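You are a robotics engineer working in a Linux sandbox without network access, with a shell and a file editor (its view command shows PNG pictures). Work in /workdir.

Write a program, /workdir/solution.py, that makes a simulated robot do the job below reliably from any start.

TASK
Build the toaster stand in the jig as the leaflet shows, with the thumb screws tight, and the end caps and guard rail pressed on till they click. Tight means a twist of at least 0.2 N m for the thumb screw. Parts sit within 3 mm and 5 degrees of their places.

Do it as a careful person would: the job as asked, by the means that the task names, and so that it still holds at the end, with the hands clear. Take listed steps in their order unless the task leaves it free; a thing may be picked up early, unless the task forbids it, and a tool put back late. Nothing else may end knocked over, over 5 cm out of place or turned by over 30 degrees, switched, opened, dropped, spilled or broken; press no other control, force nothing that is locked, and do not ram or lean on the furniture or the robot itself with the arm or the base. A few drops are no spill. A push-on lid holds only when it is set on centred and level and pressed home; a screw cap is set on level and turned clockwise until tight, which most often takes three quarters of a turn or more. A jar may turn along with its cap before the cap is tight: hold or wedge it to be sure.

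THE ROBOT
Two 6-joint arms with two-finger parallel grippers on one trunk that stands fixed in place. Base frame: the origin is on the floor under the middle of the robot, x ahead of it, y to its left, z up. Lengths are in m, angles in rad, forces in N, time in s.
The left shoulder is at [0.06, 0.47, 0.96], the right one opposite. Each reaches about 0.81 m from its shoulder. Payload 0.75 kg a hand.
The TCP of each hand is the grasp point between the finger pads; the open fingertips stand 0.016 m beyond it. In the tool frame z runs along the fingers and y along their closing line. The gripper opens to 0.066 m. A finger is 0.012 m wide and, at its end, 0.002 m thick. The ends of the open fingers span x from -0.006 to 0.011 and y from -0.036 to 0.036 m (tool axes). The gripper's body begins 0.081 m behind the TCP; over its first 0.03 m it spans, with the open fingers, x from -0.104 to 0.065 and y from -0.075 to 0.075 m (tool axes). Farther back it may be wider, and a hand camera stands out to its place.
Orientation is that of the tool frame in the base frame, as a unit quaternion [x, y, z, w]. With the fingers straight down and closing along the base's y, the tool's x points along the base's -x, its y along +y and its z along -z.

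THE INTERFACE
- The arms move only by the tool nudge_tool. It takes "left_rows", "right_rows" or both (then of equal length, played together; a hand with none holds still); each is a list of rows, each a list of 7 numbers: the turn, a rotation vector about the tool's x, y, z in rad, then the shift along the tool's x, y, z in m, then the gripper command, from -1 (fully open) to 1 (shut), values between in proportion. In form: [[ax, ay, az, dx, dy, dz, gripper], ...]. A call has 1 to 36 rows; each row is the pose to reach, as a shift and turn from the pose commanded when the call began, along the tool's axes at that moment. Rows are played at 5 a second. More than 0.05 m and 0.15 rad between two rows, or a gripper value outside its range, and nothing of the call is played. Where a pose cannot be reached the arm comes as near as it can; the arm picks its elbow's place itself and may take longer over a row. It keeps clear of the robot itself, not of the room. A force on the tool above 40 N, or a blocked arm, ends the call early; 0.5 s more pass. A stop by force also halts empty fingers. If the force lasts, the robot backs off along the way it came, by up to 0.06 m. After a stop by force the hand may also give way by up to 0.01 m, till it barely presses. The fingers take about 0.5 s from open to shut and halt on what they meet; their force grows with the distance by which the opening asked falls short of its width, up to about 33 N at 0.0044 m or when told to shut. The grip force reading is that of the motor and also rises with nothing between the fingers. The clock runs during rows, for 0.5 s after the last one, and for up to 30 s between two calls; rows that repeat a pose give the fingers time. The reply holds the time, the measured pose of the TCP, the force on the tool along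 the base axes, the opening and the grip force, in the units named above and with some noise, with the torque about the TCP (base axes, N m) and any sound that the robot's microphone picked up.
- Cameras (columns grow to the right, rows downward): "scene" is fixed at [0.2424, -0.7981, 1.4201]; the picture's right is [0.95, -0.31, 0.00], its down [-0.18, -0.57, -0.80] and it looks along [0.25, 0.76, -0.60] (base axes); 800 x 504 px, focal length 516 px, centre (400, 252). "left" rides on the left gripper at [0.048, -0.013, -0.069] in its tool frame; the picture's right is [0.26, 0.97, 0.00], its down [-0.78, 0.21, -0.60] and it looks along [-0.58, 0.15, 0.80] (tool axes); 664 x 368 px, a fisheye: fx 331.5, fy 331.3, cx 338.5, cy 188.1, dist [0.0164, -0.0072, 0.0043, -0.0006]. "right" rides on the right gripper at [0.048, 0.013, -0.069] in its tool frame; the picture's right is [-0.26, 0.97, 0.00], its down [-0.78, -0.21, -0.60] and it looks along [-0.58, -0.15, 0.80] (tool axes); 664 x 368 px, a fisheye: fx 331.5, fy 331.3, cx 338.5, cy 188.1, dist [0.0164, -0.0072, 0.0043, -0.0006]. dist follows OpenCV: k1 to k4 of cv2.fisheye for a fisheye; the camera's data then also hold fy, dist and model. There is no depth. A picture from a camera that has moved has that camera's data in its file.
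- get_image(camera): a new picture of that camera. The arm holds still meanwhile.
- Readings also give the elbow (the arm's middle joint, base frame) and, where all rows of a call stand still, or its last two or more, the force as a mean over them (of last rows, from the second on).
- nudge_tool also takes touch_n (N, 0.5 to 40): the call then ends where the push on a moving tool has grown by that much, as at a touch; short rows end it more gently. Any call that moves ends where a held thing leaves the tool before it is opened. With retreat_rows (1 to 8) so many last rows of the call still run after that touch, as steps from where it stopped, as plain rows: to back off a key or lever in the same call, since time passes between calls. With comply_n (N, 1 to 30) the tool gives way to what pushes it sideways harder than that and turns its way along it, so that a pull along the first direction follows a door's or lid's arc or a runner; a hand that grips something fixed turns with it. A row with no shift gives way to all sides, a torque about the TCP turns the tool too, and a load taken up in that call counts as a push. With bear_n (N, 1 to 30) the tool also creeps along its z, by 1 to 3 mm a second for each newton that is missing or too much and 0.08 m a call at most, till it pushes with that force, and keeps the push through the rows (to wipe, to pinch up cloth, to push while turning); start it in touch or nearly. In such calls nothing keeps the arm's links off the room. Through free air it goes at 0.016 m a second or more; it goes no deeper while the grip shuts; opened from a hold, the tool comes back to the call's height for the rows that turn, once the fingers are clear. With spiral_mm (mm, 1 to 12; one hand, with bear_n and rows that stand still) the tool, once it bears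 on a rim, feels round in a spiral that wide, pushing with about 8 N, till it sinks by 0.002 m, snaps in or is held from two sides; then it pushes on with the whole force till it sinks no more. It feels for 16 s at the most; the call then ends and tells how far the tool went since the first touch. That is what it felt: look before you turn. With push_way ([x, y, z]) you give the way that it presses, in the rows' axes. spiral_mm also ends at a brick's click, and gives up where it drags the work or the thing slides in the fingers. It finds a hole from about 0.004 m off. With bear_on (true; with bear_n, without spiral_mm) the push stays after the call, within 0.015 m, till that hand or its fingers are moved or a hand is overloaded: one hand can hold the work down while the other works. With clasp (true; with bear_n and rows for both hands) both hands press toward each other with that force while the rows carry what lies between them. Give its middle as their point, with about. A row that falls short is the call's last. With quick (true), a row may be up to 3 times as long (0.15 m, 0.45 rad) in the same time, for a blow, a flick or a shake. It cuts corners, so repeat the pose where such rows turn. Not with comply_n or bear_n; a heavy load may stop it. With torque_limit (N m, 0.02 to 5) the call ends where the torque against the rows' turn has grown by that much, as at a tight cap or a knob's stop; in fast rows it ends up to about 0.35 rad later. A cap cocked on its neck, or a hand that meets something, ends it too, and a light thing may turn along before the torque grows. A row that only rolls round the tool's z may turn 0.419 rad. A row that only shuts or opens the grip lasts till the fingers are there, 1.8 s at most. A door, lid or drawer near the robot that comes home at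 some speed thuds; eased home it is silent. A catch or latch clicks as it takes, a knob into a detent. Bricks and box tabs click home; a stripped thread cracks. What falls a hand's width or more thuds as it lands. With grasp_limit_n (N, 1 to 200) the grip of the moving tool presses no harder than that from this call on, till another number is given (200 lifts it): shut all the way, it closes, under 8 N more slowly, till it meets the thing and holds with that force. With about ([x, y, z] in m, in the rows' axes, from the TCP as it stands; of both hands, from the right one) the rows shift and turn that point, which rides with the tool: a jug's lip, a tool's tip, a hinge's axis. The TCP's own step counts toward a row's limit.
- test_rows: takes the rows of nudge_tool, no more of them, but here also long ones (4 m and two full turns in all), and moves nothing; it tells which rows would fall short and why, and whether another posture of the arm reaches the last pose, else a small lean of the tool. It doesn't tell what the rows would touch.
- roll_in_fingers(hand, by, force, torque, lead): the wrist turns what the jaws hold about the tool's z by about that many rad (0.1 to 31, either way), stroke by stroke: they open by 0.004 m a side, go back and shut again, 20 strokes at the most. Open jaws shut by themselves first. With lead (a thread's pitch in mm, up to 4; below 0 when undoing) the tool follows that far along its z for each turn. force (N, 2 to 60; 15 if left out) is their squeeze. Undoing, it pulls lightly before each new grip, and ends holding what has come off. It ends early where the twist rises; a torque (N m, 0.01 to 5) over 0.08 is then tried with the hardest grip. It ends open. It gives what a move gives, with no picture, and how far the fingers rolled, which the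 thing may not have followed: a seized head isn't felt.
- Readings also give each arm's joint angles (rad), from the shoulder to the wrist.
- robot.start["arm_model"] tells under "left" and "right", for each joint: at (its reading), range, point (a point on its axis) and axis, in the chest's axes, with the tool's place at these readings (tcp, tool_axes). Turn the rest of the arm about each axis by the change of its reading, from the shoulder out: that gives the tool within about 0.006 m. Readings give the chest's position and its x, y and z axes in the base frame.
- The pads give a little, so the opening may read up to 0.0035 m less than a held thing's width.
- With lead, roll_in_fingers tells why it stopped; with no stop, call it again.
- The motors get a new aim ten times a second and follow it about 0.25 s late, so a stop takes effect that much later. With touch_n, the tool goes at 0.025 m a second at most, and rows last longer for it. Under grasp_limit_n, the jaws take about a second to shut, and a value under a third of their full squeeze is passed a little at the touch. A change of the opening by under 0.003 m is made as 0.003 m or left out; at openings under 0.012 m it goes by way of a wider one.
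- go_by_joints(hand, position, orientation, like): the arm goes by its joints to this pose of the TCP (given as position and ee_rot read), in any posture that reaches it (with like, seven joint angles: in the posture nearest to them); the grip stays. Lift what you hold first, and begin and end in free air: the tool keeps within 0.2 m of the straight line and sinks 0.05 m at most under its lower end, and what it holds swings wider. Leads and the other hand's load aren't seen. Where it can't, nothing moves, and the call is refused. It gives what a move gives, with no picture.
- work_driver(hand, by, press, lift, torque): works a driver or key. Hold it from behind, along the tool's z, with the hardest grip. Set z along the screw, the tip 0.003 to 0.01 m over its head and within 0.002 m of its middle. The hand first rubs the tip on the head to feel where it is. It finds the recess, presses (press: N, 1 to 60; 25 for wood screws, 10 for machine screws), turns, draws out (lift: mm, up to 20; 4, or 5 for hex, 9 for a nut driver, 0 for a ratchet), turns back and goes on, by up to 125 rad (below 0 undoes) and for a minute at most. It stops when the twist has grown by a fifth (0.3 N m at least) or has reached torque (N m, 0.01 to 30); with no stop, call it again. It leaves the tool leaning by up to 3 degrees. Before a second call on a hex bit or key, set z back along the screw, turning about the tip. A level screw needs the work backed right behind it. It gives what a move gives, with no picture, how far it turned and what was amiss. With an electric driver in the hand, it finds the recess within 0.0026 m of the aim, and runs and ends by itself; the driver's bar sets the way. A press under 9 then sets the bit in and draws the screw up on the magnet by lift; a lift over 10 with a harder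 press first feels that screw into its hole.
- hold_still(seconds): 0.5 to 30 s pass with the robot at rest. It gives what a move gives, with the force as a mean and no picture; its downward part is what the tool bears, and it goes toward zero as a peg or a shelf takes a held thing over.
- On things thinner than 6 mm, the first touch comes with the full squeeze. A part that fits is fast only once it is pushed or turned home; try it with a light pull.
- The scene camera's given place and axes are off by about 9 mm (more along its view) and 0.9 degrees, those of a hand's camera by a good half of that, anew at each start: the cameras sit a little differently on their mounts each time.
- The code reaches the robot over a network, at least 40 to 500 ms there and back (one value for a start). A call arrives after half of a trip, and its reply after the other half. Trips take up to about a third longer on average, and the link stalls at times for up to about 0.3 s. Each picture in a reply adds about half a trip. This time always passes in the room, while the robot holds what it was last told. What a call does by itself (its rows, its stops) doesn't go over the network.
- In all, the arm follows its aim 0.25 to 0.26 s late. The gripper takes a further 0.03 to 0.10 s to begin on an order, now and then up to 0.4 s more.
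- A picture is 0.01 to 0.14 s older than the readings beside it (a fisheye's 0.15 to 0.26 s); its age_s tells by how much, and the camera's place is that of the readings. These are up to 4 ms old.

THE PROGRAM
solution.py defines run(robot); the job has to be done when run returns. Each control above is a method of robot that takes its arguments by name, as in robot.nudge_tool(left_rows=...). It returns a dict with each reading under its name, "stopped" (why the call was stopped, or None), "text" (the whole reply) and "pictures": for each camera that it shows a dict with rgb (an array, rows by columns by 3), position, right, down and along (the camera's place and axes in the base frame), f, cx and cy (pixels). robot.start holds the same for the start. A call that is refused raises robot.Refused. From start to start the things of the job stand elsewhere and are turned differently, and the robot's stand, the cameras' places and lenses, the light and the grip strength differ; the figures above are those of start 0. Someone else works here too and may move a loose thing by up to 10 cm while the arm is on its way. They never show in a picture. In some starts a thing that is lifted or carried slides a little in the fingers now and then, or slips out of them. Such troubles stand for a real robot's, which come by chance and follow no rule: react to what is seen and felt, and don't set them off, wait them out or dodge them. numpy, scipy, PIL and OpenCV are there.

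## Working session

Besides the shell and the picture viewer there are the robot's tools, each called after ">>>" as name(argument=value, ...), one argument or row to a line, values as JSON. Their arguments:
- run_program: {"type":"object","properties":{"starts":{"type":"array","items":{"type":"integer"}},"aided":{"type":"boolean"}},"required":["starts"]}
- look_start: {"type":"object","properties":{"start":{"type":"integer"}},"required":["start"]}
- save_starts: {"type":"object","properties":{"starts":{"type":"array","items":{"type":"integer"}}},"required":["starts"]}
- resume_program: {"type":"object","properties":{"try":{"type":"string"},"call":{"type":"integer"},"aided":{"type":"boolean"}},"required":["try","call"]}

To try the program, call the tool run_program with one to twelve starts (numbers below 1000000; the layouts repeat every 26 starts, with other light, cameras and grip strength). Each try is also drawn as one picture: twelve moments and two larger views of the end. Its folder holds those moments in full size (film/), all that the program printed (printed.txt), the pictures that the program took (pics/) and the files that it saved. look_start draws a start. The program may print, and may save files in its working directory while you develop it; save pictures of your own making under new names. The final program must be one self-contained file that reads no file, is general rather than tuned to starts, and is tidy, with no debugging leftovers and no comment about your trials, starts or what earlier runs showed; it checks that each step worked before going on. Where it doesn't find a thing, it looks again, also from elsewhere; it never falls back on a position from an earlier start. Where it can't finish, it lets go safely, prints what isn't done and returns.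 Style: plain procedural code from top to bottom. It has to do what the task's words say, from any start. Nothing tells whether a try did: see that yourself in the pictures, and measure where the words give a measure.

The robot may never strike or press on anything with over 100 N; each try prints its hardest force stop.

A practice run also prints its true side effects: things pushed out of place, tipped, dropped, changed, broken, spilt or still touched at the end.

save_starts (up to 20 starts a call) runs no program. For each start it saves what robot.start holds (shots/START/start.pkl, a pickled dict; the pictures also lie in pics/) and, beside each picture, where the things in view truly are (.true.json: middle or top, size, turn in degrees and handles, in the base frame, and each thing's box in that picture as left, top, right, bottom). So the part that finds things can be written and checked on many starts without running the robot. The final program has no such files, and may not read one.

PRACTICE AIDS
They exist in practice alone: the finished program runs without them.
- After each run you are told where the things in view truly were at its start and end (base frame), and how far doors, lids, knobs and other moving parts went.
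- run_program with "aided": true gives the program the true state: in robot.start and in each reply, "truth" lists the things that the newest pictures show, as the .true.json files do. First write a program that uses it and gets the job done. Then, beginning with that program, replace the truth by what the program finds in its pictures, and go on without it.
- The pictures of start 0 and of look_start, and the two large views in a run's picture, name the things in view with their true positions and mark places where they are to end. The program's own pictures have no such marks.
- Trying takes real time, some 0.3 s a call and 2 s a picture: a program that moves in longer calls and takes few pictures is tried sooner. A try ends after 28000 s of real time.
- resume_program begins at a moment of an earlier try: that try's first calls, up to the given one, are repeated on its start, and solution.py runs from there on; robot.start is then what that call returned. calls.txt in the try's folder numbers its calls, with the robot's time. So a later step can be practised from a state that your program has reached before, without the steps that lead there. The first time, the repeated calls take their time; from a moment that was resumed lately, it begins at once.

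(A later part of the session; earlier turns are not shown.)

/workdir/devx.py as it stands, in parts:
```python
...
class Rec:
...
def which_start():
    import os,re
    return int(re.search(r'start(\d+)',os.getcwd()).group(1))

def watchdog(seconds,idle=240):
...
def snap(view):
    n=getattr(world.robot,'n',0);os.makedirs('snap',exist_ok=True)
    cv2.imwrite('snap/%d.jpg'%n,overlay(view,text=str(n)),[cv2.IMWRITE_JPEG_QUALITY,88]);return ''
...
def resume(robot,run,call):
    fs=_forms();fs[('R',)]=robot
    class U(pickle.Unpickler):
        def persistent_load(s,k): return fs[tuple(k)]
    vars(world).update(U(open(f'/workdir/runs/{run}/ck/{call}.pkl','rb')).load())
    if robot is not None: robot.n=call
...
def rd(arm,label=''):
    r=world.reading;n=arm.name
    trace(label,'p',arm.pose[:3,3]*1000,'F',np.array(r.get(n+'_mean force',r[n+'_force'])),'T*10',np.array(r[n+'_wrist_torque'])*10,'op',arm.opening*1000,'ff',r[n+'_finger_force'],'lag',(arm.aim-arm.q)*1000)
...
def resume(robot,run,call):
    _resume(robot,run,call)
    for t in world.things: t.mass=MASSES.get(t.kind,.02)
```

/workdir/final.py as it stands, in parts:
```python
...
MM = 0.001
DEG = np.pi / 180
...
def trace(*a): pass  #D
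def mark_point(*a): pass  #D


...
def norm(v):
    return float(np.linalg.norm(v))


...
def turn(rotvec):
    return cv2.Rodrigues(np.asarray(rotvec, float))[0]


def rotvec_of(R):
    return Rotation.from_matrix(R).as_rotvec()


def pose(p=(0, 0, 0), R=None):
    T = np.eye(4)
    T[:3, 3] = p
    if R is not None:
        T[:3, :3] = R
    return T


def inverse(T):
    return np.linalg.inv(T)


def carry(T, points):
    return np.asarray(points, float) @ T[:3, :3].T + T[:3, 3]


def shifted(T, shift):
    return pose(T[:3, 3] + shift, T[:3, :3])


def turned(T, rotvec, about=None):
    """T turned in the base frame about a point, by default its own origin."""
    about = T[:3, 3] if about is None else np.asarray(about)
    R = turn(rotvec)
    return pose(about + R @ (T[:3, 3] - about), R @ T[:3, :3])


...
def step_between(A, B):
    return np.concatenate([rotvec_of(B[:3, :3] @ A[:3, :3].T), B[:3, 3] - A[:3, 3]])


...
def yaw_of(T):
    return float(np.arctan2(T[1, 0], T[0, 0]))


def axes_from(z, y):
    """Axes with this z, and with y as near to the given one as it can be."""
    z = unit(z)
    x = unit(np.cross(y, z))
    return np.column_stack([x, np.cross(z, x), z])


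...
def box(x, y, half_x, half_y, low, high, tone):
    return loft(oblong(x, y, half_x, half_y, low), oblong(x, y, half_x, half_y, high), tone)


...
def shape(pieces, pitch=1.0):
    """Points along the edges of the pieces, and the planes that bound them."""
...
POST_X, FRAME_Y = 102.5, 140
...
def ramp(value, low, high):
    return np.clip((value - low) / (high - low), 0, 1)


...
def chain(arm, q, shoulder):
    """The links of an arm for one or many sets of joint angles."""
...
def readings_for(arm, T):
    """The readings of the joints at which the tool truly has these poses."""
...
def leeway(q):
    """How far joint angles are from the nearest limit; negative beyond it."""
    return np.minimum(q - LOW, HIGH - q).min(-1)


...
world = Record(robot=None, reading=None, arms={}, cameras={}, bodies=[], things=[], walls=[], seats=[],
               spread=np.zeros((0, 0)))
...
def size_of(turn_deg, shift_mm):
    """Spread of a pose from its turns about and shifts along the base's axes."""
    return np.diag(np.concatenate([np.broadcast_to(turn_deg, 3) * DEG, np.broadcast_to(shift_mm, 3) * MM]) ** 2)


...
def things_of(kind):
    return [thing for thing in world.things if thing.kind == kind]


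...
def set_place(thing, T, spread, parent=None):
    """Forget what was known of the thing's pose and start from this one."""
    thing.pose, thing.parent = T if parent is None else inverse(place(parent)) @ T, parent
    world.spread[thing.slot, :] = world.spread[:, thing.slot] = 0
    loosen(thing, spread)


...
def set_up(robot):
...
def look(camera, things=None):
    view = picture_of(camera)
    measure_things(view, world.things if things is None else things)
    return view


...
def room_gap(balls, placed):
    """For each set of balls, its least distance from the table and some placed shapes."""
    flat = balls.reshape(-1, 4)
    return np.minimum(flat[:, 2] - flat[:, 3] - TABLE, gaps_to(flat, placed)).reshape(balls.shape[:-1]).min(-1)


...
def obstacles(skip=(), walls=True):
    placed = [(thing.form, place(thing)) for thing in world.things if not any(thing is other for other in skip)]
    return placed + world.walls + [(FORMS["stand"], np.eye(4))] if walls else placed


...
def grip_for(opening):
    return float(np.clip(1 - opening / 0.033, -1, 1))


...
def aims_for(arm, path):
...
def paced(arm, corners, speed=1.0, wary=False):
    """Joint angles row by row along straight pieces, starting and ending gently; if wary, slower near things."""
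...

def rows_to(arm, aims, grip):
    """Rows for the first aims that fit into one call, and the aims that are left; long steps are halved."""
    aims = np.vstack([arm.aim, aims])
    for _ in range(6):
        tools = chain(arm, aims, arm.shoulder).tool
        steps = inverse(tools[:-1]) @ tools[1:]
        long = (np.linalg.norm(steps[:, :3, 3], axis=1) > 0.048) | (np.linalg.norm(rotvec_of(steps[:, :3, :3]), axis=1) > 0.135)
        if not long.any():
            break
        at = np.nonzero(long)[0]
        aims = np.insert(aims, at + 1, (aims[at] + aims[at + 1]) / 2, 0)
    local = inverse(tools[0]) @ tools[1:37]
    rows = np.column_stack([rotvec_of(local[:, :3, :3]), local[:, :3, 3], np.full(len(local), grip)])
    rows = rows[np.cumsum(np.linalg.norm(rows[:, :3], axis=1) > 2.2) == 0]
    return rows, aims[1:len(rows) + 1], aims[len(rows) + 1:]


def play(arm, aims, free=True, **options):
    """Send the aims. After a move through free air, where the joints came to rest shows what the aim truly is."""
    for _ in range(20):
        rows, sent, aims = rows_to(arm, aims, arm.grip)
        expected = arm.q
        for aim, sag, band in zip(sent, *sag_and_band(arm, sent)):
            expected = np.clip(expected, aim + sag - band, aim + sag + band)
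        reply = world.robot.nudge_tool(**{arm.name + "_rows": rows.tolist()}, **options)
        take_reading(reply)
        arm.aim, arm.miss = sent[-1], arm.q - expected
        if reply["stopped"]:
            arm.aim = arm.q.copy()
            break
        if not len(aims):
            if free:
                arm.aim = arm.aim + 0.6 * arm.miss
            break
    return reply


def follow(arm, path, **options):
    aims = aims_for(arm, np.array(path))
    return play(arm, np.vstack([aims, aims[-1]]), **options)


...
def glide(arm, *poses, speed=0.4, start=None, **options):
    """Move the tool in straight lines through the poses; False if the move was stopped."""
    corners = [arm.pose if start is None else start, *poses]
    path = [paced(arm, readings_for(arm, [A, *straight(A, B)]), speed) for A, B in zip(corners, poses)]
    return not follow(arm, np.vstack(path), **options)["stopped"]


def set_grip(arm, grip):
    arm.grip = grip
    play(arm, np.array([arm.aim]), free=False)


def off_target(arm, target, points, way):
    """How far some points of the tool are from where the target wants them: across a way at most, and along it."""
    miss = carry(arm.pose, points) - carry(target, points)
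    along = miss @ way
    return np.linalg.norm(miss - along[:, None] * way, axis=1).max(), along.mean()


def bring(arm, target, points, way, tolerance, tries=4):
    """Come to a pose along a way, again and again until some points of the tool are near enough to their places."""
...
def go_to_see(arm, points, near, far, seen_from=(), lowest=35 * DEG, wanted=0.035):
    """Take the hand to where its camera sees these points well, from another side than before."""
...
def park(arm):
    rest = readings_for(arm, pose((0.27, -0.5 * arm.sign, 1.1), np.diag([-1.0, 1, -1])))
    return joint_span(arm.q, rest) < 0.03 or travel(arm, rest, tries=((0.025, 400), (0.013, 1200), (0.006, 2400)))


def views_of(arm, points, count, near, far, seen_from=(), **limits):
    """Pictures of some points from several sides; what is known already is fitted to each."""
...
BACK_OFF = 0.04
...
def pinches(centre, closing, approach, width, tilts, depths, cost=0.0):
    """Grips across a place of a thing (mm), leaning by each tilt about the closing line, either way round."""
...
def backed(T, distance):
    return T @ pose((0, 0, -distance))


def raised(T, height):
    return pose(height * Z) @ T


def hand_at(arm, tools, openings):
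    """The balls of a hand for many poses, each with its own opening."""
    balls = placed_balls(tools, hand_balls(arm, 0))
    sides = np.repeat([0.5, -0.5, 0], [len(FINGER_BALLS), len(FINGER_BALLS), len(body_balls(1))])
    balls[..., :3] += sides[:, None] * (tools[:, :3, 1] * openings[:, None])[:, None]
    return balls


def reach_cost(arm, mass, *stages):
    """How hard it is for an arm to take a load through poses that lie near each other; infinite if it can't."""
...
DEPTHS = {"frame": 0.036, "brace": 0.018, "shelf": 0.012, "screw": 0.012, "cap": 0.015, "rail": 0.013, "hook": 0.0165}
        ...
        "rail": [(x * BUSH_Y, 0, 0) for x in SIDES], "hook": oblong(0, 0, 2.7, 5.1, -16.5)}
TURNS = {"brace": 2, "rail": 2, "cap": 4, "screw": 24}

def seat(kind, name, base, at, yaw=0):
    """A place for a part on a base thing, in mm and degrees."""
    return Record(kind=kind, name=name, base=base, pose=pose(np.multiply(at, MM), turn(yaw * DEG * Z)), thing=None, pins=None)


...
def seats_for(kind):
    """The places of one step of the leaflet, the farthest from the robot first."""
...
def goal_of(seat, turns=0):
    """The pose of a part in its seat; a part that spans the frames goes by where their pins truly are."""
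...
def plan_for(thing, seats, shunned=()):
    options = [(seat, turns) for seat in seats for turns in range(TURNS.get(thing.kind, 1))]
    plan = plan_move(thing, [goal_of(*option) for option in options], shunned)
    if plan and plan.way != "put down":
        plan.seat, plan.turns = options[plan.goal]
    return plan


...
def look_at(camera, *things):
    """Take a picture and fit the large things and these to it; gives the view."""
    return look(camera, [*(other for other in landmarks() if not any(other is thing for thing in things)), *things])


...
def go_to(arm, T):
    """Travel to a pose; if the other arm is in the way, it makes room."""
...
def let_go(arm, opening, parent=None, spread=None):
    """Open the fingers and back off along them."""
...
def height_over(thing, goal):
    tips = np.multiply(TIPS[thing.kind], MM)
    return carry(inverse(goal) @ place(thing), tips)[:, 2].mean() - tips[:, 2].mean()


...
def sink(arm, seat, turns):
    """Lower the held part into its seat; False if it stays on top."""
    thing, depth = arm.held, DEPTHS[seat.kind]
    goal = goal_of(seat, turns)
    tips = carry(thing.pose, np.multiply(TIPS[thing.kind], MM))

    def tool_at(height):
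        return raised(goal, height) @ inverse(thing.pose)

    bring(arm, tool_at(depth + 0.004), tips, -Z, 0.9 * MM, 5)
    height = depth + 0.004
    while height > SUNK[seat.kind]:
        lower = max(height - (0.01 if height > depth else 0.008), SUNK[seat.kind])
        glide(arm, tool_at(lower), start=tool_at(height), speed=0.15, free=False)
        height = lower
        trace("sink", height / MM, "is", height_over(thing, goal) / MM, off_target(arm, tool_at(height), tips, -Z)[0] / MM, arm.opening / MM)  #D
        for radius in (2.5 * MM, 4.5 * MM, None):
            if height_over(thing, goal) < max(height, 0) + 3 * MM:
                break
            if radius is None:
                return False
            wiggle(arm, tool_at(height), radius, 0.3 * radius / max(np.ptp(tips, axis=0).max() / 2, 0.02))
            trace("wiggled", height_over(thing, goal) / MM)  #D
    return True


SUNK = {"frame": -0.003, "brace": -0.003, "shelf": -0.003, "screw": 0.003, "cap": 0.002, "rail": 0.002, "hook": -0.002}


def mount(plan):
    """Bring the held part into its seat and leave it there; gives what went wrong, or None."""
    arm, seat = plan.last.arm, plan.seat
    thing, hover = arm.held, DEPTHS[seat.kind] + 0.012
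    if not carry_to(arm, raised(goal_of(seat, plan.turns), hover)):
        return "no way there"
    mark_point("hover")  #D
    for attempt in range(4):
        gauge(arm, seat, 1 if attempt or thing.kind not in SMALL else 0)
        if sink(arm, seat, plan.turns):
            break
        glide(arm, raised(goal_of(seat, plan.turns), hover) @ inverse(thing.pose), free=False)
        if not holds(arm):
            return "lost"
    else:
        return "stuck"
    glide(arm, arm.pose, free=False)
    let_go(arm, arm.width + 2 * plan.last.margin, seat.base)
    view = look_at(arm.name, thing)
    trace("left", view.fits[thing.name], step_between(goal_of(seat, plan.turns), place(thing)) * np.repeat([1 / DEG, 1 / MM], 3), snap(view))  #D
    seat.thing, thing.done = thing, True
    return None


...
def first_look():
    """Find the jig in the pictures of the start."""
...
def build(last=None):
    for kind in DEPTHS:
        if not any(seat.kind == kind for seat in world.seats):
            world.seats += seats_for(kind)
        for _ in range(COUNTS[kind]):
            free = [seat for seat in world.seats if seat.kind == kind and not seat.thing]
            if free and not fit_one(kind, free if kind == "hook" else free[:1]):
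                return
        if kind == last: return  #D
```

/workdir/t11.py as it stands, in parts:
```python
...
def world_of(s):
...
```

>>> resume_program(
  try="026_start10",
  call=311,
  aided=true,
)

```text
start 10: the program ran to its end; ended at 805 s after 23 calls; force stops 0; side effects: none; picture: runs/027_start10/film.png
truly, at the start (base frame, m): assembly jig middle [0.553, -0.24, 0.764], turned -90.0 degrees; side frame middle [0.468, -0.61, 0.851], turned 90.0 degrees; side frame middle [0.468, -0.675, 0.851], turned 90.0 degrees; cross brace middle [0.468, -0.468, 0.764], turned 0.0 degrees; cross brace middle [0.468, -0.512, 0.764], turned 0.0 degrees; cross brace middle [0.468, -0.556, 0.764], turned 0.0 degrees; steel shelf middle [0.473, 0.072, 0.77], turned 0.0 degrees; utensil hook middle [0.359, -0.227, 0.754], turned 81.0 degrees; utensil hook middle [0.368, -0.19, 0.784], turned -92.0 degrees; utensil hook middle [0.373, -0.102, 0.754], turned 161.0 degrees; utensil hook middle [0.368, -0.29, 0.784], turned -90.0 degrees; utensil hook middle [0.373, -0.403, 0.754], turned 101.0 degrees; guard rail middle [0.473, 0.215, 0.781], turned 0.0 degrees; thumb screw middle [0.308, -0.053, 0.749], turned 61.0 degrees; end cap middle [0.311, -0.272, 0.758], turned -90.0 degrees; thumb screw middle [0.285, -0.13, 0.758], turned -128.0 degrees
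truly, at the end (base frame, m): assembly jig middle [0.553, -0.24, 0.764], turned -90.0 degrees; side frame middle [0.553, -0.11, 0.854], turned -90.0 degrees; side frame middle [0.553, -0.37, 0.854], turned 90.0 degrees; cross brace middle [0.494, -0.239, 0.809], turned 90.0 degrees; cross brace middle [0.614, -0.24, 0.809], turned 90.0 degrees; cross brace middle [0.554, -0.24, 0.809], turned 90.0 degrees; steel shelf middle [0.547, -0.241, 0.931], turned -90.0 degrees; utensil hook middle [0.359, -0.227, 0.754], turned 81.0 degrees; utensil hook middle [0.368, -0.19, 0.784], turned -92.0 degrees; utensil hook middle [0.373, -0.102, 0.754], turned 162.0 degrees; utensil hook middle [0.368, -0.29, 0.784], turned -90.0 degrees; utensil hook middle [0.373, -0.403, 0.754], turned 101.0 degrees; guard rail middle [0.473, 0.215, 0.781], turned 0.0 degrees; thumb screw middle [0.308, -0.053, 0.749], turned 61.0 degrees; end cap middle [0.311, -0.272, 0.758], turned -90.0 degrees; thumb screw middle [0.285, -0.13, 0.758], turned -128.0 degrees
taken
[{'name': 'assembly jig', 'centre': [0.553, -0.24, 0.764], 'size': [0.34, 0.25, 0.048], 'yaw': -90.0, 'tilt': 0, 'foot_top_z': [0.74, 0.788]}, {'name': 'side frame', 'centre': [0.553, -0.11, 0.854], 'size': [0.034, 0.22, 0.205], 'yaw': -90.0, 'tilt': 0, 'foot_top_z': [0.752, 0.957]}, {'name': 'side frame', 'centre': [0.553, -0.37, 0.854], 'size': [0.034, 0.22, 0.205], 'yaw': 90.0, 'tilt': 0, 'foot_top_z': [0.752, 0.957]}, {'name': 'cross brace', 'centre': [0.494, -0.239, 0.809], 'size': [0.258, 0.015, 0.015], 'yaw': 90.0, 'tilt': 0, 'foot_top_z': [0.802, 0.817]}, {'name': 'cross brace', 'centre': [0.614, -0.24, 0.809], 'size': [0.258, 0.015, 0.015], 'yaw': 90.0, 'tilt': 0, 'foot_top_z': [0.802, 0.817]}, {'name': 'cross brace', 'centre':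 [0.554, -0.24, 0.809], 'size': [0.258, 0.015, 0.015], 'yaw': 90.0, 'tilt': 0, 'foot_top_z': [0.802, 0.817]}, {'name': 'steel shelf', 'centre': [0.547, -0.241, 0.931], 'size': [0.336, 0.197, 0.018], 'yaw': -90.0, 'tilt': 0, 'foot_top_z': [0.922, 0.94]}, {'name': 'utensil hook', 'centre': [0.359, -0.227, 0.754], 'size': [0.014, 0.038, 0.057], 'yaw': 81.0, 'tilt': 83, 'foot_top_z': [0.744, 0.765]}, {'name': 'utensil hook', 'centre': [0.368, -0.19, 0.784], 'size': [0.014, 0.038, 0.057], 'yaw': -92.0, 'tilt': 1, 'foot_top_z': [0.756, 0.813]}, {'name': 'utensil hook', 'centre': [0.373, -0.102, 0.754], 'size': [0.014, 0.038, 0.057], 'yaw': 162.0, 'tilt': 83, 'foot_top_z': [0.744, 0.765]}, {'name': 'utensil hook', 'centre': [0.368, -0.29, 0.784], 'size': [0.014, 0.038, 0.057], 'yaw': -90.0, 'tilt': 2, 'foot_top_z': [0.755, 0.813]}, {'name': 'utensil hook', 'centre': [0.373, -0.403, 0.754], 'size': [0.014, 0.038, 0.057], 'yaw': 101.0, 'tilt': 82, 'foot_top_z': [0.743, 0.765]}, {'name': 'guard rail', 'centre': [0.473, 0.215, 0.781], 'size': [0.208, 0.006, 0.064], 'yaw': 0.0, 'tilt': 0, 'foot_top_z': [0.749, 0.813]}, {'name': 'thumb screw', 'centre': [0.308, -0.053, 0.749], 'size': [0.026, 0.026, 0.039], 'yaw': 61.0, 'tilt': 69, 'foot_top_z': [0.728, 0.77]}, {'name': 'end cap', 'centre': [0.311, -0.272, 0.758], 'size': [0.022, 0.022, 0.018], 'yaw': -90.0, 'tilt': 0, 'foot_top_z': [0.749, 0.767]}, {'name': 'thumb screw', 'centre': [0.285, -0.13, 0.758], 'size': [0.026, 0.026, 0.039], 'yaw': -128.0, 'tilt': 109, 'foot_top_z': [0.735, 0.781]}]
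```

```bash
cd /workdir && cat runs/027_start10/log.txt; cut -c1-2500 runs/027_start10/printed.txt
```

```text
313 346/1 open 4 lag 0.0 p [602.8 -376.1 956.7] F [-4.7 -1.3 -4.0] T*10 [1.3 -1.4 0.0] op 36.9 ff 0.20 lag [3.6 -17.7 -17.3 -6.8 3.8 4.9]
314 347/1 open 8 lag 0.1 p [602.4 -376.4 957.8] F [-12.1 -1.6 -1.7] T*10 [-0.5 -0.1 0.4] op 36.9 ff 0.00 lag [1.5 -3.3 -15.2 -0.5 -0.8 4.1]
315 347/1 open 12 lag 0.1 p [601.9 -376.9 957.3] F [-19.3 -3.5 -4.7] T*10 [1.2 -3.4 0.1] op 36.9 ff 0.10 lag [4.6 -4.7 -13.7 -7.9 -4.7 8.2]
316 348/1 open 16 lag 0.2 p [603.8 -376.1 956.7] F [-14.9 -1.7 -2.6] T*10 [0.6 -2.2 -0.1] op 36.9 ff 0.00 lag [3.1 -5.8 -14.8 -6.5 0.8 8.5]
318 353/1 shut 4 lag 1.6 p [603.3 -377.0 956.8] F [-14.6 -3.6 -0.9] T*10 [1.7 -3.7 2.7] op 24.0 ff 32.8 lag [2.5 -7.3 -11.5 -1.4 -0.0 31.2]
319 356/1 shut 8 lag 2.4 p [602.8 -377.0 957.0] F [-2.4 -1.7 2.0] T*10 [-1.1 3.9 3.2] op 24.0 ff 33.0 lag [2.5 -6.5 -12.1 -2.8 -1.9 45.9]
320 359/1 shut 12 lag 2.3 p [602.4 -377.0 957.1] F [-14.7 -3.5 0.6] T*10 [0.4 -1.5 3.7] op 24.0 ff 33.2 lag [1.7 -9.3 -6.5 -1.6 -9.5 43.8]
321 362/1 shut 16 lag 1.8 p [602.7 -377.2 957.1] F [-16.8 -3.7 -0.1] T*10 [0.9 -0.6 3.3] op 24.0 ff 33.1 lag [1.6 -4.6 -15.4 -0.3 -4.4 34.6]
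322 365/1 shut 20 lag 1.7 p [602.4 -377.4 957.2] F [-20.0 -3.7 0.7] T*10 [2.9 -3.4 3.3] op 24.1 ff 32.8 lag [2.3 -8.6 -7.5 -2.7 -7.9 34.4]
323 367/1 shut 24 lag 1.3 p [601.6 -377.1 957.1] F [-19.6 -4.6 -0.1] T*10 [2.4 -2.9 2.6] op 23.8 ff 32.9 lag [0.9 -5.3 -13.6 -1.6 -4.8 24.6]
324 370/1 shut 28 lag 1.3 p [601.8 -377.5 957.1] F [-19.9 -4.1 0.2] T*10 [2.6 -3.4 2.6] op 24.0 ff 32.9 lag [1.6 -7.0 -10.8 -1.8 -6.3 25.8]
325 372/1 shut 32 lag 1.9 p [601.4 -377.4 957.2] F [-19.7 -4.6 0.4] T*10 [2.5 -2.9 3.0] op 24.0 ff 33.6 lag [0.9 -4.3 -15.6 -1.1 -2.8 35.7]
326 375/1 shut 36 lag 2.3 p [601.2 -377.2 957.2] F [-17.0 -3.6 -0.3] T*10 [1.4 -2.0 4.1] op 24.0 ff 32.8 lag [0.1 -1.3 -21.2 -0.5 2.4 41.9]
327 377/1 shut 40 lag 2.0 p [601.0 -376.9 957.2] F [-19.4 -4.0 0.1] T*10 [2.8 -3.3 3.7] op 23.8 ff 32.9 lag [-1.0 1.5 -26.5 0.8 7.7 35.0]
328 380/1 shut 44 lag 2.4 p [601.0 -376.8 957.2] F [-17.6 -3.4 0.5] T*10 [-0.9 -2.0 3.7] op 24.1 ff 33.0 lag [-3.7 -5.0 -14.3 -4.2 -4.1 44.2]
329 382/1 shut 48 lag 1.7 p [601.1 -376.9 957.2] F [-21.5 -5.3 1.1] T*10 [2.7 -3.2 3.2] op 24.1 ff 32.8 lag [0.6 -6.9 -10.8 -4.7 -6.4 33.5]
330 384/1 open p [601.9 -377.5 957.2] F [-8.2 -1.9 -0.8] T*10 [0.4 3.2 -0.1] op 37.0 ff 0.10 lag [0.3 -7.1 -11.1 0.1 -2.7 4.3]
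331 385/1 (0.75 18) 1.85 
333 388/1 (0.86 83) 0.37 
334 389/1 (0.84 83) -0.05 
taken
[{'name': 'assembly jig', 'centre': [0.553, -0.24, 0.764], 'size': [0.34, 0.25, 0.048], 'yaw': -90.0, 'tilt': 0, 'foot_top_z': [0.74, 0.788]}, {'name': 'side frame', 'centre': [0.553, -0.11, 0.854], 'size': [0.034, 0.22, 0.205], 'yaw': -90.0, 'tilt': 0, 'foot_top_z': [0.752, 0.957]}, {'name': 'side frame', 'centre': [0.553, -0.37, 0.854], 'size': [0.034, 0.22, 0.205], 'yaw': 90.0, 'tilt': 0, 'foot_top_z': [0.752, 0.957]}, {'name': 'cross brace', 'centre': [0.494, -0.239, 0.809], 'size': [0.258, 0.015, 0.015], 'yaw': 90.0, 'tilt': 0, 'foot_top_z': [0.802, 0.817]}, {'name': 'cross brace', 'centre': [0.614, -0.24, 0.809], 'size': [0.258, 0.015, 0.015], 'yaw': 90.0, 'tilt': 0, 'foot_top_z': [0.802, 0.817]}, {'name': 'cross brace', 'centre': [0.554, -0.24, 0.809], 'size': [0.258, 0.015, 0.015], 'yaw': 90.0, 'tilt': 0, 'foot_top_z': [0.802, 0.817]}, {'name': 'steel shelf', 'centre': [0.547, -0.241, 0.931], 'size': [0.336, 0.197, 0.018], 'yaw': -90.0, 'tilt': 0, 'foot_top_z': [0.922, 0.94]}, {'name': 'utensil hook', 'centre': [0.359, -0.227, 0.754], 'size': [0.014, 0.038, 0.057], 'yaw': 81.0, 'tilt': 83, 'foot_top_z': [0.744, 0.765]}, {'name': 'utensil hook', 'centre': [0.368, -0.19, 0.784], 'size': [0.014, 0.038, 0.057], 'yaw': -92.0, 'tilt': 1, 'foot_top_z': [0.756, 0.813]}, {'name': 'utensil hook', 'centre': [0.373, -0.102, 0.754], 'size': [0.014, 0.038, 0.057], 'yaw': 162.0, 'tilt': 83, 'foot_top_z': [0.744, 0.765]}, {'name': 'utensil hook', 'centre': [0.368, -0.29, 0.784], 'size': [0.014, 0.038, 0.057], 'yaw': -90.0, 'tilt': 2, 'foot_top_z': [0.755, 0.813]}, {'name': 'utensil hook', 'centre': [0.373, -0.403, 0.754], 'size': [0.014, 0.038, 0.057], 'yaw': 101.0, 'tilt': 82, 'foot_top_z': [0.743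, 0.765]}, {'name': 'guard rail', 'centre': [0.473, 0.215, 0.781], 'size': [0.208, 0.006, 0.064], 'yaw': 0.0, 'tilt': 0, 'foot_top_z': [0.749, 0.813]}, {'name': 'thumb screw', 'centre': [0.308, -0.053, 0.749], 'size': [0.026, 0.026, 0.039], 'yaw': 61.0, 'tilt': 69, 'foot_top_z': [0.728, 0.77]}, {'name': 'end cap', 'centre': [0.311, -0.272, 0.758], 'size': [0.022, 0.022, 0.018], 'yaw': -90.0, 'tilt': 0, 'foot_top_z': [0.749, 0.767]}, {'name': 'thumb screw', 'centre': [0.285, -0.13, 0.758], 'size': [0.026, 0.026, 0.039], 'yaw': -128.0, 'tilt': 109, 'foot_top_z': [0.735, 0.781]}]
```

```bash
cd /workdir
cat > solution.py <<'EOF'
exec(open('/workdir/final.py').read());exec(open('/workdir/devx.py').read())
def run(robot):
    watchdog(600);robot=Rec(robot);set_up(robot)
    jig=first_look();J=jig.pose.copy()
    world.walls=[(shape([box(300,0,140,260,0,330,"plain")]),J),(shape([box(0,0,400,900,0,230,"plain")]),J)]
    arm=world.arms['right'];park(world.arms['left'])
    views_of(arm,carry(J,(-0.03,0,0.02)),2,0.3,0.42,lowest=50*DEG)
    world.walls=world.walls[:1]
    trace('jig',jig.pose[:3,3]*1000,yaw_of(jig.pose)/DEG)
    best=None
    for g,w,c in pinches((-POST_X,-FRAME_Y,38),X,-Z,28,[0],[6]):
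        T=jig.pose@g;q=readings_for(arm,T)
        if best is None or leeway(q)>best[0]: best=(leeway(q),g)
    g=best[1];arm.grip=grip_for(0.05)
    go_to(arm,backed(jig.pose@g,0.06));look(arm.name)
    T=jig.pose@g
    bring(arm,T,[(0,0,0)],T[:3,2],1.2*MM)
    set_grip(arm,1.0);rd(arm,'shut')
    for k in range(1,11):
        ok=glide(arm,shifted(T,-0.003*k*X),start=shifted(T,-0.003*(k-1)*X),speed=0.15,free=False)
        rd(arm,'pull %d moved %.1f'%(3*k,(T[0,3]-arm.pose[0,3])*1000))
        if not ok: break
    glide(arm,arm.pose,free=False)
    set_grip(arm,grip_for(0.05));glide(arm,backed(arm.pose,0.06))
EOF
```

```text
(no output)
```

>>> run_program(
  starts=[19],
)

```text
start 19: the program ran to its end; ended at 36 s after 23 calls; force stops 0; side effects: none; picture: runs/028_start19/film.png
truly, at the start (base frame, m): assembly jig middle [0.653, -0.14, 0.764], turned -90.0 degrees; side frame middle [0.565, -0.501, 0.851], turned 90.0 degrees; side frame middle [0.565, -0.566, 0.851], turned 90.0 degrees; cross brace middle [0.567, -0.359, 0.764], turned 0.0 degrees; cross brace middle [0.566, -0.403, 0.764], turned 0.0 degrees; cross brace middle [0.566, -0.447, 0.764], turned 0.0 degrees; steel shelf middle [0.573, 0.172, 0.77], turned 0.0 degrees; utensil hook middle [0.47, -0.03, 0.784], turned -90.0 degrees; utensil hook middle [0.469, -0.08, 0.784], turned -90.0 degrees; utensil hook middle [0.469, -0.13, 0.784], turned -90.0 degrees; utensil hook middle [0.446, -0.171, 0.754], turned 9.0 degrees; utensil hook middle [0.473, -0.31, 0.749], turned 73.0 degrees; guard rail middle [0.573, 0.315, 0.781], turned 0.0 degrees; thumb screw middle [0.413, 0.024, 0.77], turned -90.0 degrees; end cap middle [0.411, -0.161, 0.758], turned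 -90.0 degrees; thumb screw middle [0.488, 0.008, 0.758], turned 12.0 degrees
truly, at the end (base frame, m): assembly jig middle [0.639, -0.145, 0.764], turned -94.0 degrees; side frame middle [0.565, -0.501, 0.851], turned 90.0 degrees; side frame middle [0.565, -0.566, 0.851], turned 90.0 degrees; cross brace middle [0.567, -0.359, 0.764], turned 0.0 degrees; cross brace middle [0.566, -0.403, 0.764], turned 0.0 degrees; cross brace middle [0.566, -0.447, 0.764], turned 0.0 degrees; steel shelf middle [0.573, 0.172, 0.77], turned 0.0 degrees; utensil hook middle [0.47, -0.03, 0.784], turned -90.0 degrees; utensil hook middle [0.469, -0.08, 0.784], turned -90.0 degrees; utensil hook middle [0.469, -0.13, 0.784], turned -90.0 degrees; utensil hook middle [0.446, -0.171, 0.754], turned 9.0 degrees; utensil hook middle [0.473, -0.31, 0.749], turned 73.0 degrees; guard rail middle [0.573, 0.315, 0.781], turned 0.0 degrees; thumb screw middle [0.413, 0.024, 0.77], turned -90.0 degrees; end cap middle [0.411, -0.161, 0.758], turned -90.0 degrees; thumb screw middle [0.488, 0.008, 0.758], turned 12.0 degrees
```

```bash
cd /workdir && cat runs/028_start19/log.txt; cut -c1-1500 runs/028_start19/printed.txt
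```

```text
5 8/2 jig [649.8 -138.8 740.0] 0.32
8 11/2 bring 2.39 -0.29
9 12/2 bring 1.34 0.08
10 13/2 shut p [546.7 -281.7 783.9] F [2.4 0.5 3.6] T*10 [0.3 5.8 -0.4] op 27.2 ff 32.7 lag [0.1 -5.7 -1.7 1.3 -4.2 -4.1]
11 15/2 pull 3 moved 1.2 p [546.3 -281.7 784.1] F [25.3 8.5 -9.3] T*10 [-2.5 7.0 1.2] op 27.6 ff 32.0 lag [2.5 -31.8 -6.5 1.0 12.1 6.8]
12 16/2 pull 6 moved 1.8 p [545.8 -281.3 784.0] F [22.2 8.1 -10.1] T*10 [1.9 1.5 -0.2] op 27.6 ff 32.6 lag [3.6 -39.6 9.2 -3.9 4.2 6.2]
13 18/2 pull 9 moved 5.1 p [542.4 -281.2 784.0] F [24.7 9.3 -9.5] T*10 [-0.1 5.9 -0.9] op 27.6 ff 33.3 lag [2.2 -39.1 8.6 -1.1 3.5 -5.5]
14 19/2 pull 12 moved 8.1 p [539.5 -281.0 784.0] F [23.2 9.1 -9.0] T*10 [-1.7 8.1 -0.4] op 27.6 ff 32.9 lag [2.0 -36.0 2.8 3.4 11.7 -13.4]
15 21/2 pull 15 moved 10.5 p [537.1 -280.8 784.1] F [24.6 10.0 -10.3] T*10 [-0.6 6.3 -1.9] op 27.6 ff 32.7 lag [3.9 -39.0 9.4 -1.8 5.8 -12.5]
16 22/2 pull 18 moved 13.4 p [534.2 -280.6 784.1] F [24.0 9.7 -11.3] T*10 [-0.9 4.6 -2.8] op 27.6 ff 33.3 lag [3.6 -38.6 9.0 -7.0 7.1 -20.3]
17 23/2 pull 21 moved 15.6 p [532.0 -280.4 784.3] F [23.9 9.8 -9.9] T*10 [-1.6 7.9 -2.6] op 27.6 ff 32.8 lag [3.1 -40.2 13.3 -4.7 5.3 -25.0]
18 25/2 pull 24 moved 18.9 p [528.7 -280.2 784.1] F [24.0 10.1 -11.1] T*10 [-1.9 6.7 -3.5] op 27.6 ff 32.8 lag [3.2 -37.6 7.6 -6.2 12.2 -28.6]
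19 26/2 pull 27 moved 21.8 p [525.8 -280.3 784.3] F [24.3 9.8 -9.9] T*10 [-0.6 8.4 -4.1] op 27.6 ff 32.8 lag [2.4 -38.5 10.4 -3.4 8.4 -36.5]
20 28/2 pull 30 moved 24.0 p [523.6 -280.2 784.3] F [22.8 9.2 -9.8] T*10 [0.0 2.9 -4.5] op 27.6 ff 33.1 lag [2.8 -39.8 13.4 -2.9 8.1 -39.3]
```

```bash
cd /workdir && python - <<'EOF'
import re
p='src/g_move.py';s=open(p).read()
s=s.replace('''def rows_to(arm, aims, grip):
    """Rows for the first aims that fit into one call, and the aims that are left; long steps are halved."""
    aims = np.vstack([arm.aim, aims])
    for _ in range(6):
        tools = chain(arm, aims, arm.shoulder).tool
        steps = inverse(tools[:-1]) @ tools[1:]
        long = (np.linalg.norm(steps[:, :3, 3], axis=1) > 0.048) | (np.linalg.norm(rotvec_of(steps[:, :3, :3]), axis=1) > 0.135)
''','''def rows_to(arm, aims, quick):
    """Rows for the first aims that fit into one call, and the aims that are left; long steps are halved."""
    aims, most = np.vstack([arm.aim, aims]), 2.5 if quick else 1
    for _ in range(6):
        tools = chain(arm, aims, arm.shoulder).tool
        steps = inverse(tools[:-1]) @ tools[1:]
        long = np.linalg.norm(steps[:, :3, 3], axis=1) > 0.048 * most
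        long |= np.linalg.norm(rotvec_of(steps[:, :3, :3]), axis=1) > 0.135 * most
''')
s=s.replace("np.full(len(local), grip)])","np.full(len(local), arm.grip)])")
s=s.replace("rows_to(arm, aims, arm.grip)","rows_to(arm, aims, options.get(\"quick\"))")
open(p,'w').write(s)

p='src/l_hands.py';s=open(p).read()
s=s.replace('''    while height > SUNK[seat.kind]:
        lower = max(height - (0.01 if height > depth else 0.008), SUNK[seat.kind])
''','''    while height > rest - 3 * MM:
        lower = max(height - (0.01 if height > depth else 0.008), rest - 3 * MM)
''')
s=s.replace("thing, depth = arm.held, DEPTHS[seat.kind]\n    goal = goal_of(seat, turns)","thing, depth, rest = arm.held, DEPTHS[seat.kind], RESTING.get(seat.kind, 0)\n    goal = goal_of(seat, turns)")
s=s.replace("if height_over(thing, goal) < max(height, 0) + 3 * MM:","if height_over(thing, goal) < max(height, rest) + 3 * MM:")
s=s.replace('''SUNK = {"frame": -0.003, "brace": -0.003, "shelf": -0.003, "screw": 0.003, "cap": 0.002, "rail": 0.002, "hook": -0.002}


''','')
s=s.replace('''    glide(arm, arm.pose, free=False)
    let_go(arm, arm.width + 2 * plan.last.margin, seat.base)''','''    if thing.kind == "screw":
        start_thread(arm, seat)
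    glide(arm, arm.pose, free=False)
    let_go(arm, arm.width + 2 * plan.last.margin, seat.base)''')
open(p,'w').write(s)

p='src/k_seats.py';s=open(p).read()
s=s.replace('''TURNS = {''','''RESTING = {"screw": 0.006, "cap": 0.004, "rail": 0.004}
TURNS = {''')
open(p,'w').write(s)

p='src/z_job.py';s=open(p).read()
s=s.replace('''                return
        if kind == last''','''                return
            if free and kind == "screw":
                tighten(free[0])
        if kind == last''')
open(p,'w').write(s)
EOF
cat > src/m_fasten.py <<'EOF'


# ---------------------------------------------------------------- screws

KNOB, KNOB_MARGIN, STROKE_STEP, PITCH = 0.0252, 0.006, 6 * DEG, 0.001


def screw_frame(seat):
    """The seat of a screw, with the base's axes as far as the shelf is level."""
    T = goal_of(seat)
    return pose(T[:3, 3], axes_from(T[:3, 2], Y))


def stroke_poses(seat, grip, angles, height):
    return np.array([screw_frame(seat) @ pose(height * Z, turn(angle * Z)) @ grip for angle in angles])


def stroke_costs(arm, tools, screw):
    """How hard it is to have the open hand at each of a row of poses on a knob."""
    gaps = room_gap(hand_at(arm, tools, np.full(len(tools), KNOB + 2 * KNOB_MARGIN)), obstacles([screw]))
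    return reach_cost(arm, 0, tools, raised(tools, 0.006), backed(tools, 0.02)) + 2 * ramp(gaps, 7 * MM, 0) + 9 * (gaps < 2 * MM)


def stroke_plan(arm, seat):
    """The grip on a knob and the angles, clockwise, of the stroke that turns it fastest and with most ease."""
    angles, best = -np.arange(81) * STROKE_STEP, Record(merit=0)
    for grip, _, cost in pinches((0, 0, 21), X, -Z, KNOB / MM, range(-85, 86, 5), [7, 11]):
        tools = stroke_poses(seat, grip, angles, 0)
        costs = stroke_costs(arm, tools, seat.thing) + cost
        swings = np.abs(np.diff(readings_for(arm, tools), axis=0)).max(1)
        for first in range(60):
            for last in range(first + 1, first + 21):
                if max(costs[first], costs[last]) > 5 or swings[last - 1] > 0.4:
                    break
                merit = (last - first) / (1 + costs[first:last + 1].max()) / (4 + 1.2 * np.maximum(swings[first:last], 0.15).sum())
                if merit > best.merit:
                    best = Record(merit=merit, arm=arm, grip=grip, angles=angles[first:last + 1])
    return best


def swing(arm, poses, grip):
    """Shut or open the fingers, then go briskly through some poses."""
    arm.grip = grip
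    aims = aims_for(arm, paced(arm, readings_for(arm, poses), 2))
    return play(arm, np.vstack([arm.aim, aims, aims[-1]]), free=grip < 1, quick=True)


def start_thread(arm, seat):
    """Turn a screw that has just been set in, as far as the hand comes with it."""
    axis = screw_frame(seat)
    tools = np.array([turned(arm.pose, -k * STROKE_STEP * axis[:3, 2], axis[:3, 3]) for k in range(21)])
    easy = (stroke_costs(arm, tools, arm.held) < 4)[1:] & (np.abs(np.diff(readings_for(arm, tools), axis=0)).max(1) < 0.4)
    count = np.cumprod(easy).sum()
    if count:
        follow(arm, paced(arm, readings_for(arm, raised(tools[:count + 1], -3 * MM))), free=False)
    seat.turned = count * STROKE_STEP
    rd(arm, "started %.0f" % (seat.turned / DEG))  #D


def tighten(seat):
    """Turn a screw stroke by stroke till the fingers, at their hardest grip, slip on its knob."""
    screw, pads = seat.thing, [(0.003, 0, 0.008)]
    plan = max((stroke_plan(arm, seat) for arm in world.arms.values()), key=lambda each: each.merit)
    arm, arc = plan.arm, np.ptp(plan.angles)
    trace("stroke", arm.name, plan.merit, plan.angles[[0, -1]] / DEG, np.arccos(-plan.grip[2, 2]) / DEG)  #D

    def poses():
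        return stroke_poses(seat, plan.grip, plan.angles, max(RESTING["screw"] - PITCH * seat.turned / (2 * np.pi), 0))

    wide = arm.grip = grip_for(KNOB + 2 * KNOB_MARGIN)
    go_to(arm, backed(poses()[0], BACK_OFF))
    view = look_at(arm.name, screw)
    trace("knob", view.fits[screw.name], snap(view))  #D
    bring(arm, backed(poses()[0], 0.02), pads, poses()[0][:3, 2], 1.5 * MM, 2)
    bring(arm, poses()[0], pads, poses()[0][:3, 2], 1.2 * MM, 3)
    while seat.turned < 7 * 2 * np.pi:
        P = poses()
        reply = swing(arm, raised(P, -1.5 * MM), 1.0)
        seat.turned += arc
        twist = np.array(reply[arm.name + "_wrist_torque"])
        rd(arm, "turn %.2f tz %.2f tzz %.2f lag %.1f off %.1f" % (seat.turned / 2 / np.pi, twist[2], twist @ arm.pose[:3, 2] / arm.pose[2, 2], step_between(P[-1], arm.pose)[2] / DEG, off_target(arm, P[-1], pads, Z)[0] / MM))  #D
        swing(arm, P[::-1], wide)
        off = off_target(arm, P[0], pads, P[0][:3, 2])
        if off[0] > 2 * MM or abs(off[1]) > 2.5 * MM:
            bring(arm, P[0], pads, P[0][:3, 2], 1.2 * MM, 2)
    glide(arm, backed(arm.pose, BACK_OFF))
    set_place(screw, raised(goal_of(seat), 0.002), size_of(1, (0.5, 0.5, 2.5)), seat.base)
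    if go_to_see(arm, carry(goal_of(seat), (0, 0, 0.014)), 0.1, 0.16, [carry(goal_of(seat), (0, 0, 0.2))], 10 * DEG):
        view = look_at(arm.name, screw)
        trace("seated?", view.fits[screw.name], height_over(screw, goal_of(seat)) / MM, snap(view))  #D
EOF
python build.py && cat > t20.py <<'EOF'
import sys,time
exec(open('/workdir/final.py').read());exec(open('/workdir/devx.py').read())
exec(open('/workdir/t11.py').read().split('#MAIN')[0].split("exec(open('/workdir/devx.py').read())")[1]) if 0 else None
EOF
git -C /workdir status 2>/dev/null | head -1; cat t11.py; cat fake.py | head -60
```

```text
exec(open('/workdir/final.py').read());exec(open('/workdir/devx.py').read())
def trace(*a): pass
def world_of(s):
    class F: start=pickle.load(open(f'/workdir/shots/{s}/start.pkl','rb'))
    set_up(F);world.seats=[];ts=shots_truth(s);init_truth(ts,False);tray=things_of('small tray')[0];sp=size_of(1,1)
    for k in ('cap','screw'):
        for T in seats_of(k): add_thing(k,T,sp)
    for t in ts:
        if t['name']=='utensil hook':
            R=np.eye(3) if t['tilt']<20 else turn(np.pi*X) if t['tilt']>170 else turn(RANDOM.choice([-1,1])*83*DEG*X)
            R=rz(t['yaw']+90)@R;add_thing('hook',pose(np.array(t['centre'])-R@(-.014,0,-.015),R),sp)
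desc=lambda th,g,P:grip_text(g,P)
if __name__=='__main__':
  V='-v' in sys.argv
  for s in [int(a) for a in sys.argv[1:] if a[0]!='-']:
    world_of(s);t0=time.time();line=''
    for kind in DEPTHS:
        seats=seats_for(kind);world.seats+=seats;line+=' '+kind+':'
        for _ in seats:
            free=[e for e in seats if not e.thing];todo=[t for t in things_of(kind) if not t.done]
            if not todo: break
            th=todo[0];t=time.time();p=plan_for(th,free if kind=='hook' else free[:1])
            line+=' '+('%s%.1f'%(p.way[0],p.cost) if p else 'XXX')
            if V and p: print(kind,p.way,'%.2f'%p.cost,desc(th,p.first,place(th)),'->',desc(th,p.last,p.between if p.way=='put down' else goal_of(p.seat,p.turns)),'%.1fs'%(time.time()-t))
            e=getattr(p,'seat',free[0]);e.thing=th;th.done=True;set_place(th,goal_of(e),size_of(1,1))
    print(s,(things_of('jig')[0].pose[:2,3]*1000).astype(int),line,'%.0fs'%(time.time()-t0),flush=True)
# kinematics-only stand-in for smoke tests: python fake.py START
import sys,os,pickle,numpy as np
sys.path.insert(0,'/workdir')
from dev import fk,ik,Rot
class Fake:
    class Refused(Exception): pass
    def __init__(s,n):
        s.start=pickle.load(open(f'/workdir/shots/{n}/start.pkl','rb'));s.r={k:v for k,v in s.start.items() if k!='pictures'};s.n=0
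        s.T={h:fk(h,np.delete(s.start[h+'_joint angles'],2)) for h in('left','right')}
    def nudge_tool(s,**kw):
        s.n+=1
        for h in s.T:
            if kw.get(h+'_rows'):
                rows=np.array(kw[h+'_rows']);assert 1<=len(rows)<=36 and np.abs(rows[:,6]).max()<=1
                a=np.vstack([np.zeros(7),rows]);d=np.diff(a,axis=0)
                assert np.linalg.norm(d[:,3:6],axis=1).max()<=.05,d
                assert (Rot.from_rotvec(a[1:,:3])*Rot.from_rotvec(a[:-1,:3]).inv()).magnitude().max()<=.15
                p,R=s.T[h];p,R=p+R@rows[-1,3:6],R@Rot.from_rotvec(rows[-1,:3]).as_matrix();s.T[h]=(p,R)
                s.r.update({h+'_position':list(p),h+'_ee_rot':list(Rot.from_matrix(R).as_quat()),h+'_joint angles':list(np.insert(ik(h,p,R),2,0)),h+'_opening':.033*(1-rows[-1,6])})
        return dict(s.r,stopped=None,text='')
    def hold_still(s,seconds): return dict(s.r,stopped=None,text='')
    def get_image(s,camera): return dict(pictures=s.start['pictures'])
if __name__=='__main__':
    n=int(sys.argv[1]);os.makedirs(f'/tmp/fake_start{n}',exist_ok=True);os.chdir(f'/tmp/fake_start{n}')
    g={};exec(open('/workdir/solution.py').read(),g);f=Fake(n);g['run'](f);print('calls',f.n)
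```

```bash
cd /workdir && cat > solution.py <<'EOF'
exec(open('/workdir/final.py').read());exec(open('/workdir/devx.py').read())
def run(robot):
    watchdog(2000);robot=Rec(robot);resume(robot,*{10:('024_start10',203),9:('014_start9',231)}[which_start()])
    build('screw');mark_point('end')
EOF
cat > t20.py <<'EOF'
import sys
sys.argv,args=sys.argv[:1],sys.argv[1:]
__name__='x';exec(open('/workdir/t11.py').read())
for a in args:
    s,*sh=a.split(',');s=int(s);world_of(s);jig=things_of('jig')[0]
    if sh: jig.pose=shifted(jig.pose,np.array([float(sh[0]),float(sh[1]),0])*MM)
    line=''
    for kind in DEPTHS:
        seats=seats_for(kind);world.seats+=seats
        for e in seats:
            todo=[t for t in things_of(kind) if not t.done]
            if not todo: break
            th=todo[0]
            if kind in('brace','screw','cap','rail') and e.name.startswith(('back','guard')):
                p=plan_for(th,[e]);line+=' %s:%s'%(kind[:2],'%s%.1f'%(p.way[0],p.cost) if p else 'XXX')
            e.thing=th;th.done=True;set_place(th,goal_of(e),size_of(1,1))
            if kind=='screw':
                b=max((stroke_plan(arm,e) for arm in world.arms.values()),key=lambda x:x.merit)
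                line+=' (%s %.0f t%.0f m%.2f)'%(b.arm.name[0],np.ptp(b.angles)/DEG,np.arccos(-b.grip[2,2])/DEG,b.merit) if b.merit else ' (none)'
        if kind=='rail': break
    print(a,(jig.pose[:2,3]*1000).astype(int),line,flush=True)
EOF
(time python t20.py 10 1 0 2 8 8,-25,30 8,-25,-22 17 > /tmp/a.txt 2>&1) 2>&1 | grep real & python t20.py 12 12,-25,-22 19 19,-25,30 19,-25,-22 14 3 16 > /tmp/b.txt 2>&1; wait; cat /tmp/a.txt /tmp/b.txt
```

```text
real	1m25.908s
10 [ 553 -240]  br:d1.9 sc:d0.7 (r 84 t0 m1.57) sc:d0.8 (r 60 t45 m0.98) (r 84 t15 m2.12) (r 60 t35 m1.39) ca:d2.7 ca:p5.2 ra:h1.9
1 [553 -40]  br:d6.7 sc:d0.7 (r 114 t30 m1.22) sc:d0.7 (l 96 t45 m0.96) (r 84 t5 m1.75) (l 48 t35 m1.34) ca:d3.2 ca:p5.4 ra:d0.8
0 [603 -40]  br:XXX sc:d1.0 (r 90 t40 m0.98) sc:d1.2 (l 72 t50 m0.70) (r 120 t20 m1.33) (l 114 t35 m1.17) ca:d3.8 ca:XXX ra:d1.6
2 [603 -90]  br:d6.9 sc:d0.8 (r 102 t35 m1.11) sc:d1.6 (l 42 t50 m0.45) (r 66 t20 m1.39) (l 96 t45 m0.94) ca:d3.5 ca:XXX ra:h2.2
8 [ 603 -140]  br:d6.0 sc:d0.8 (r 120 t35 m1.21) sc:d2.5 (r 42 t60 m0.36) (r 84 t0 m1.81) (r 60 t45 m0.89) ca:d2.5 ca:XXX ra:h2.0
8,-25,30 [ 578 -110]  br:d6.0 sc:d0.6 (r 120 t30 m1.26) sc:d1.4 (l 54 t50 m0.51) (r 84 t0 m1.97) (l 102 t45 m0.97) ca:d2.4 ca:XXX ra:h2.1
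8,-25,-22 [ 578 -162]  br:d5.8 sc:d0.6 (r 120 t20 m1.31) sc:d1.4 (r 42 t55 m0.67) (r 84 t0 m2.11) (r 66 t40 m1.07) ca:d2.4 ca:XXX ra:h2.0
17 [ 603 -190]  br:d5.9 sc:d0.8 (r 120 t30 m1.26) sc:d1.5 (r 48 t55 m0.63) (r 84 t0 m2.01) (r 66 t40 m1.03) ca:d2.4 ca:XXX ra:h1.9
12 [ 653 -190]  br:d6.7 sc:d1.4 (r 96 t40 m1.04) sc:d2.8 (r 30 t60 m0.26) (r 120 t20 m1.34) (r 60 t45 m0.77) ca:d3.7 ca:XXX ra:h2.1
12,-25,-22 [ 628 -212]  br:d6.0 sc:d0.9 (r 120 t40 m1.16) sc:d1.9 (r 48 t55 m0.56) (r 84 t0 m1.75) (r 72 t45 m0.97) ca:d3.2 ca:XXX ra:h1.9
19 [ 653 -140]  br:d8.2 sc:d1.5 (r 90 t45 m0.92) sc:XXX (none) (r 120 t20 m1.33) (r 48 t50 m0.47) ca:d4.1 ca:XXX ra:h2.2
19,-25,30 [ 628 -110]  br:d7.7 sc:d1.1 (r 96 t40 m1.03) sc:d2.6 (l 18 t60 m0.20) (r 120 t20 m1.34) (l 72 t45 m0.70) ca:d3.7 ca:XXX ra:h2.2
19,-25,-22 [ 628 -162]  br:d6.2 sc:d1.0 (r 102 t35 m1.11) sc:d2.6 (r 36 t60 m0.31) (r 90 t0 m1.47) (r 54 t45 m0.83) ca:d3.5 ca:XXX ra:h2.1
14 [ 553 -140]  br:d5.9 sc:d0.7 (r 120 t20 m1.34) sc:d1.4 (r 54 t55 m0.73) (r 84 t5 m2.12) (r 72 t40 m1.13) ca:d2.4 ca:XXX ra:h2.0
3 [ 573 -189]  br:d5.9 sc:d0.7 (r 120 t20 m1.32) sc:d1.0 (r 54 t50 m0.77) (r 90 t0 m2.17) (r 72 t40 m1.18) ca:d3.5 ca:XXX ra:h2.0
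16 [ 603 -240]  br:d5.9 sc:d0.8 (r 120 t25 m1.29) sc:d1.0 (r 48 t50 m0.77) (r 84 t0 m2.09) (r 78 t35 m1.16) ca:d2.6 ca:XXX ra:h2.0
```

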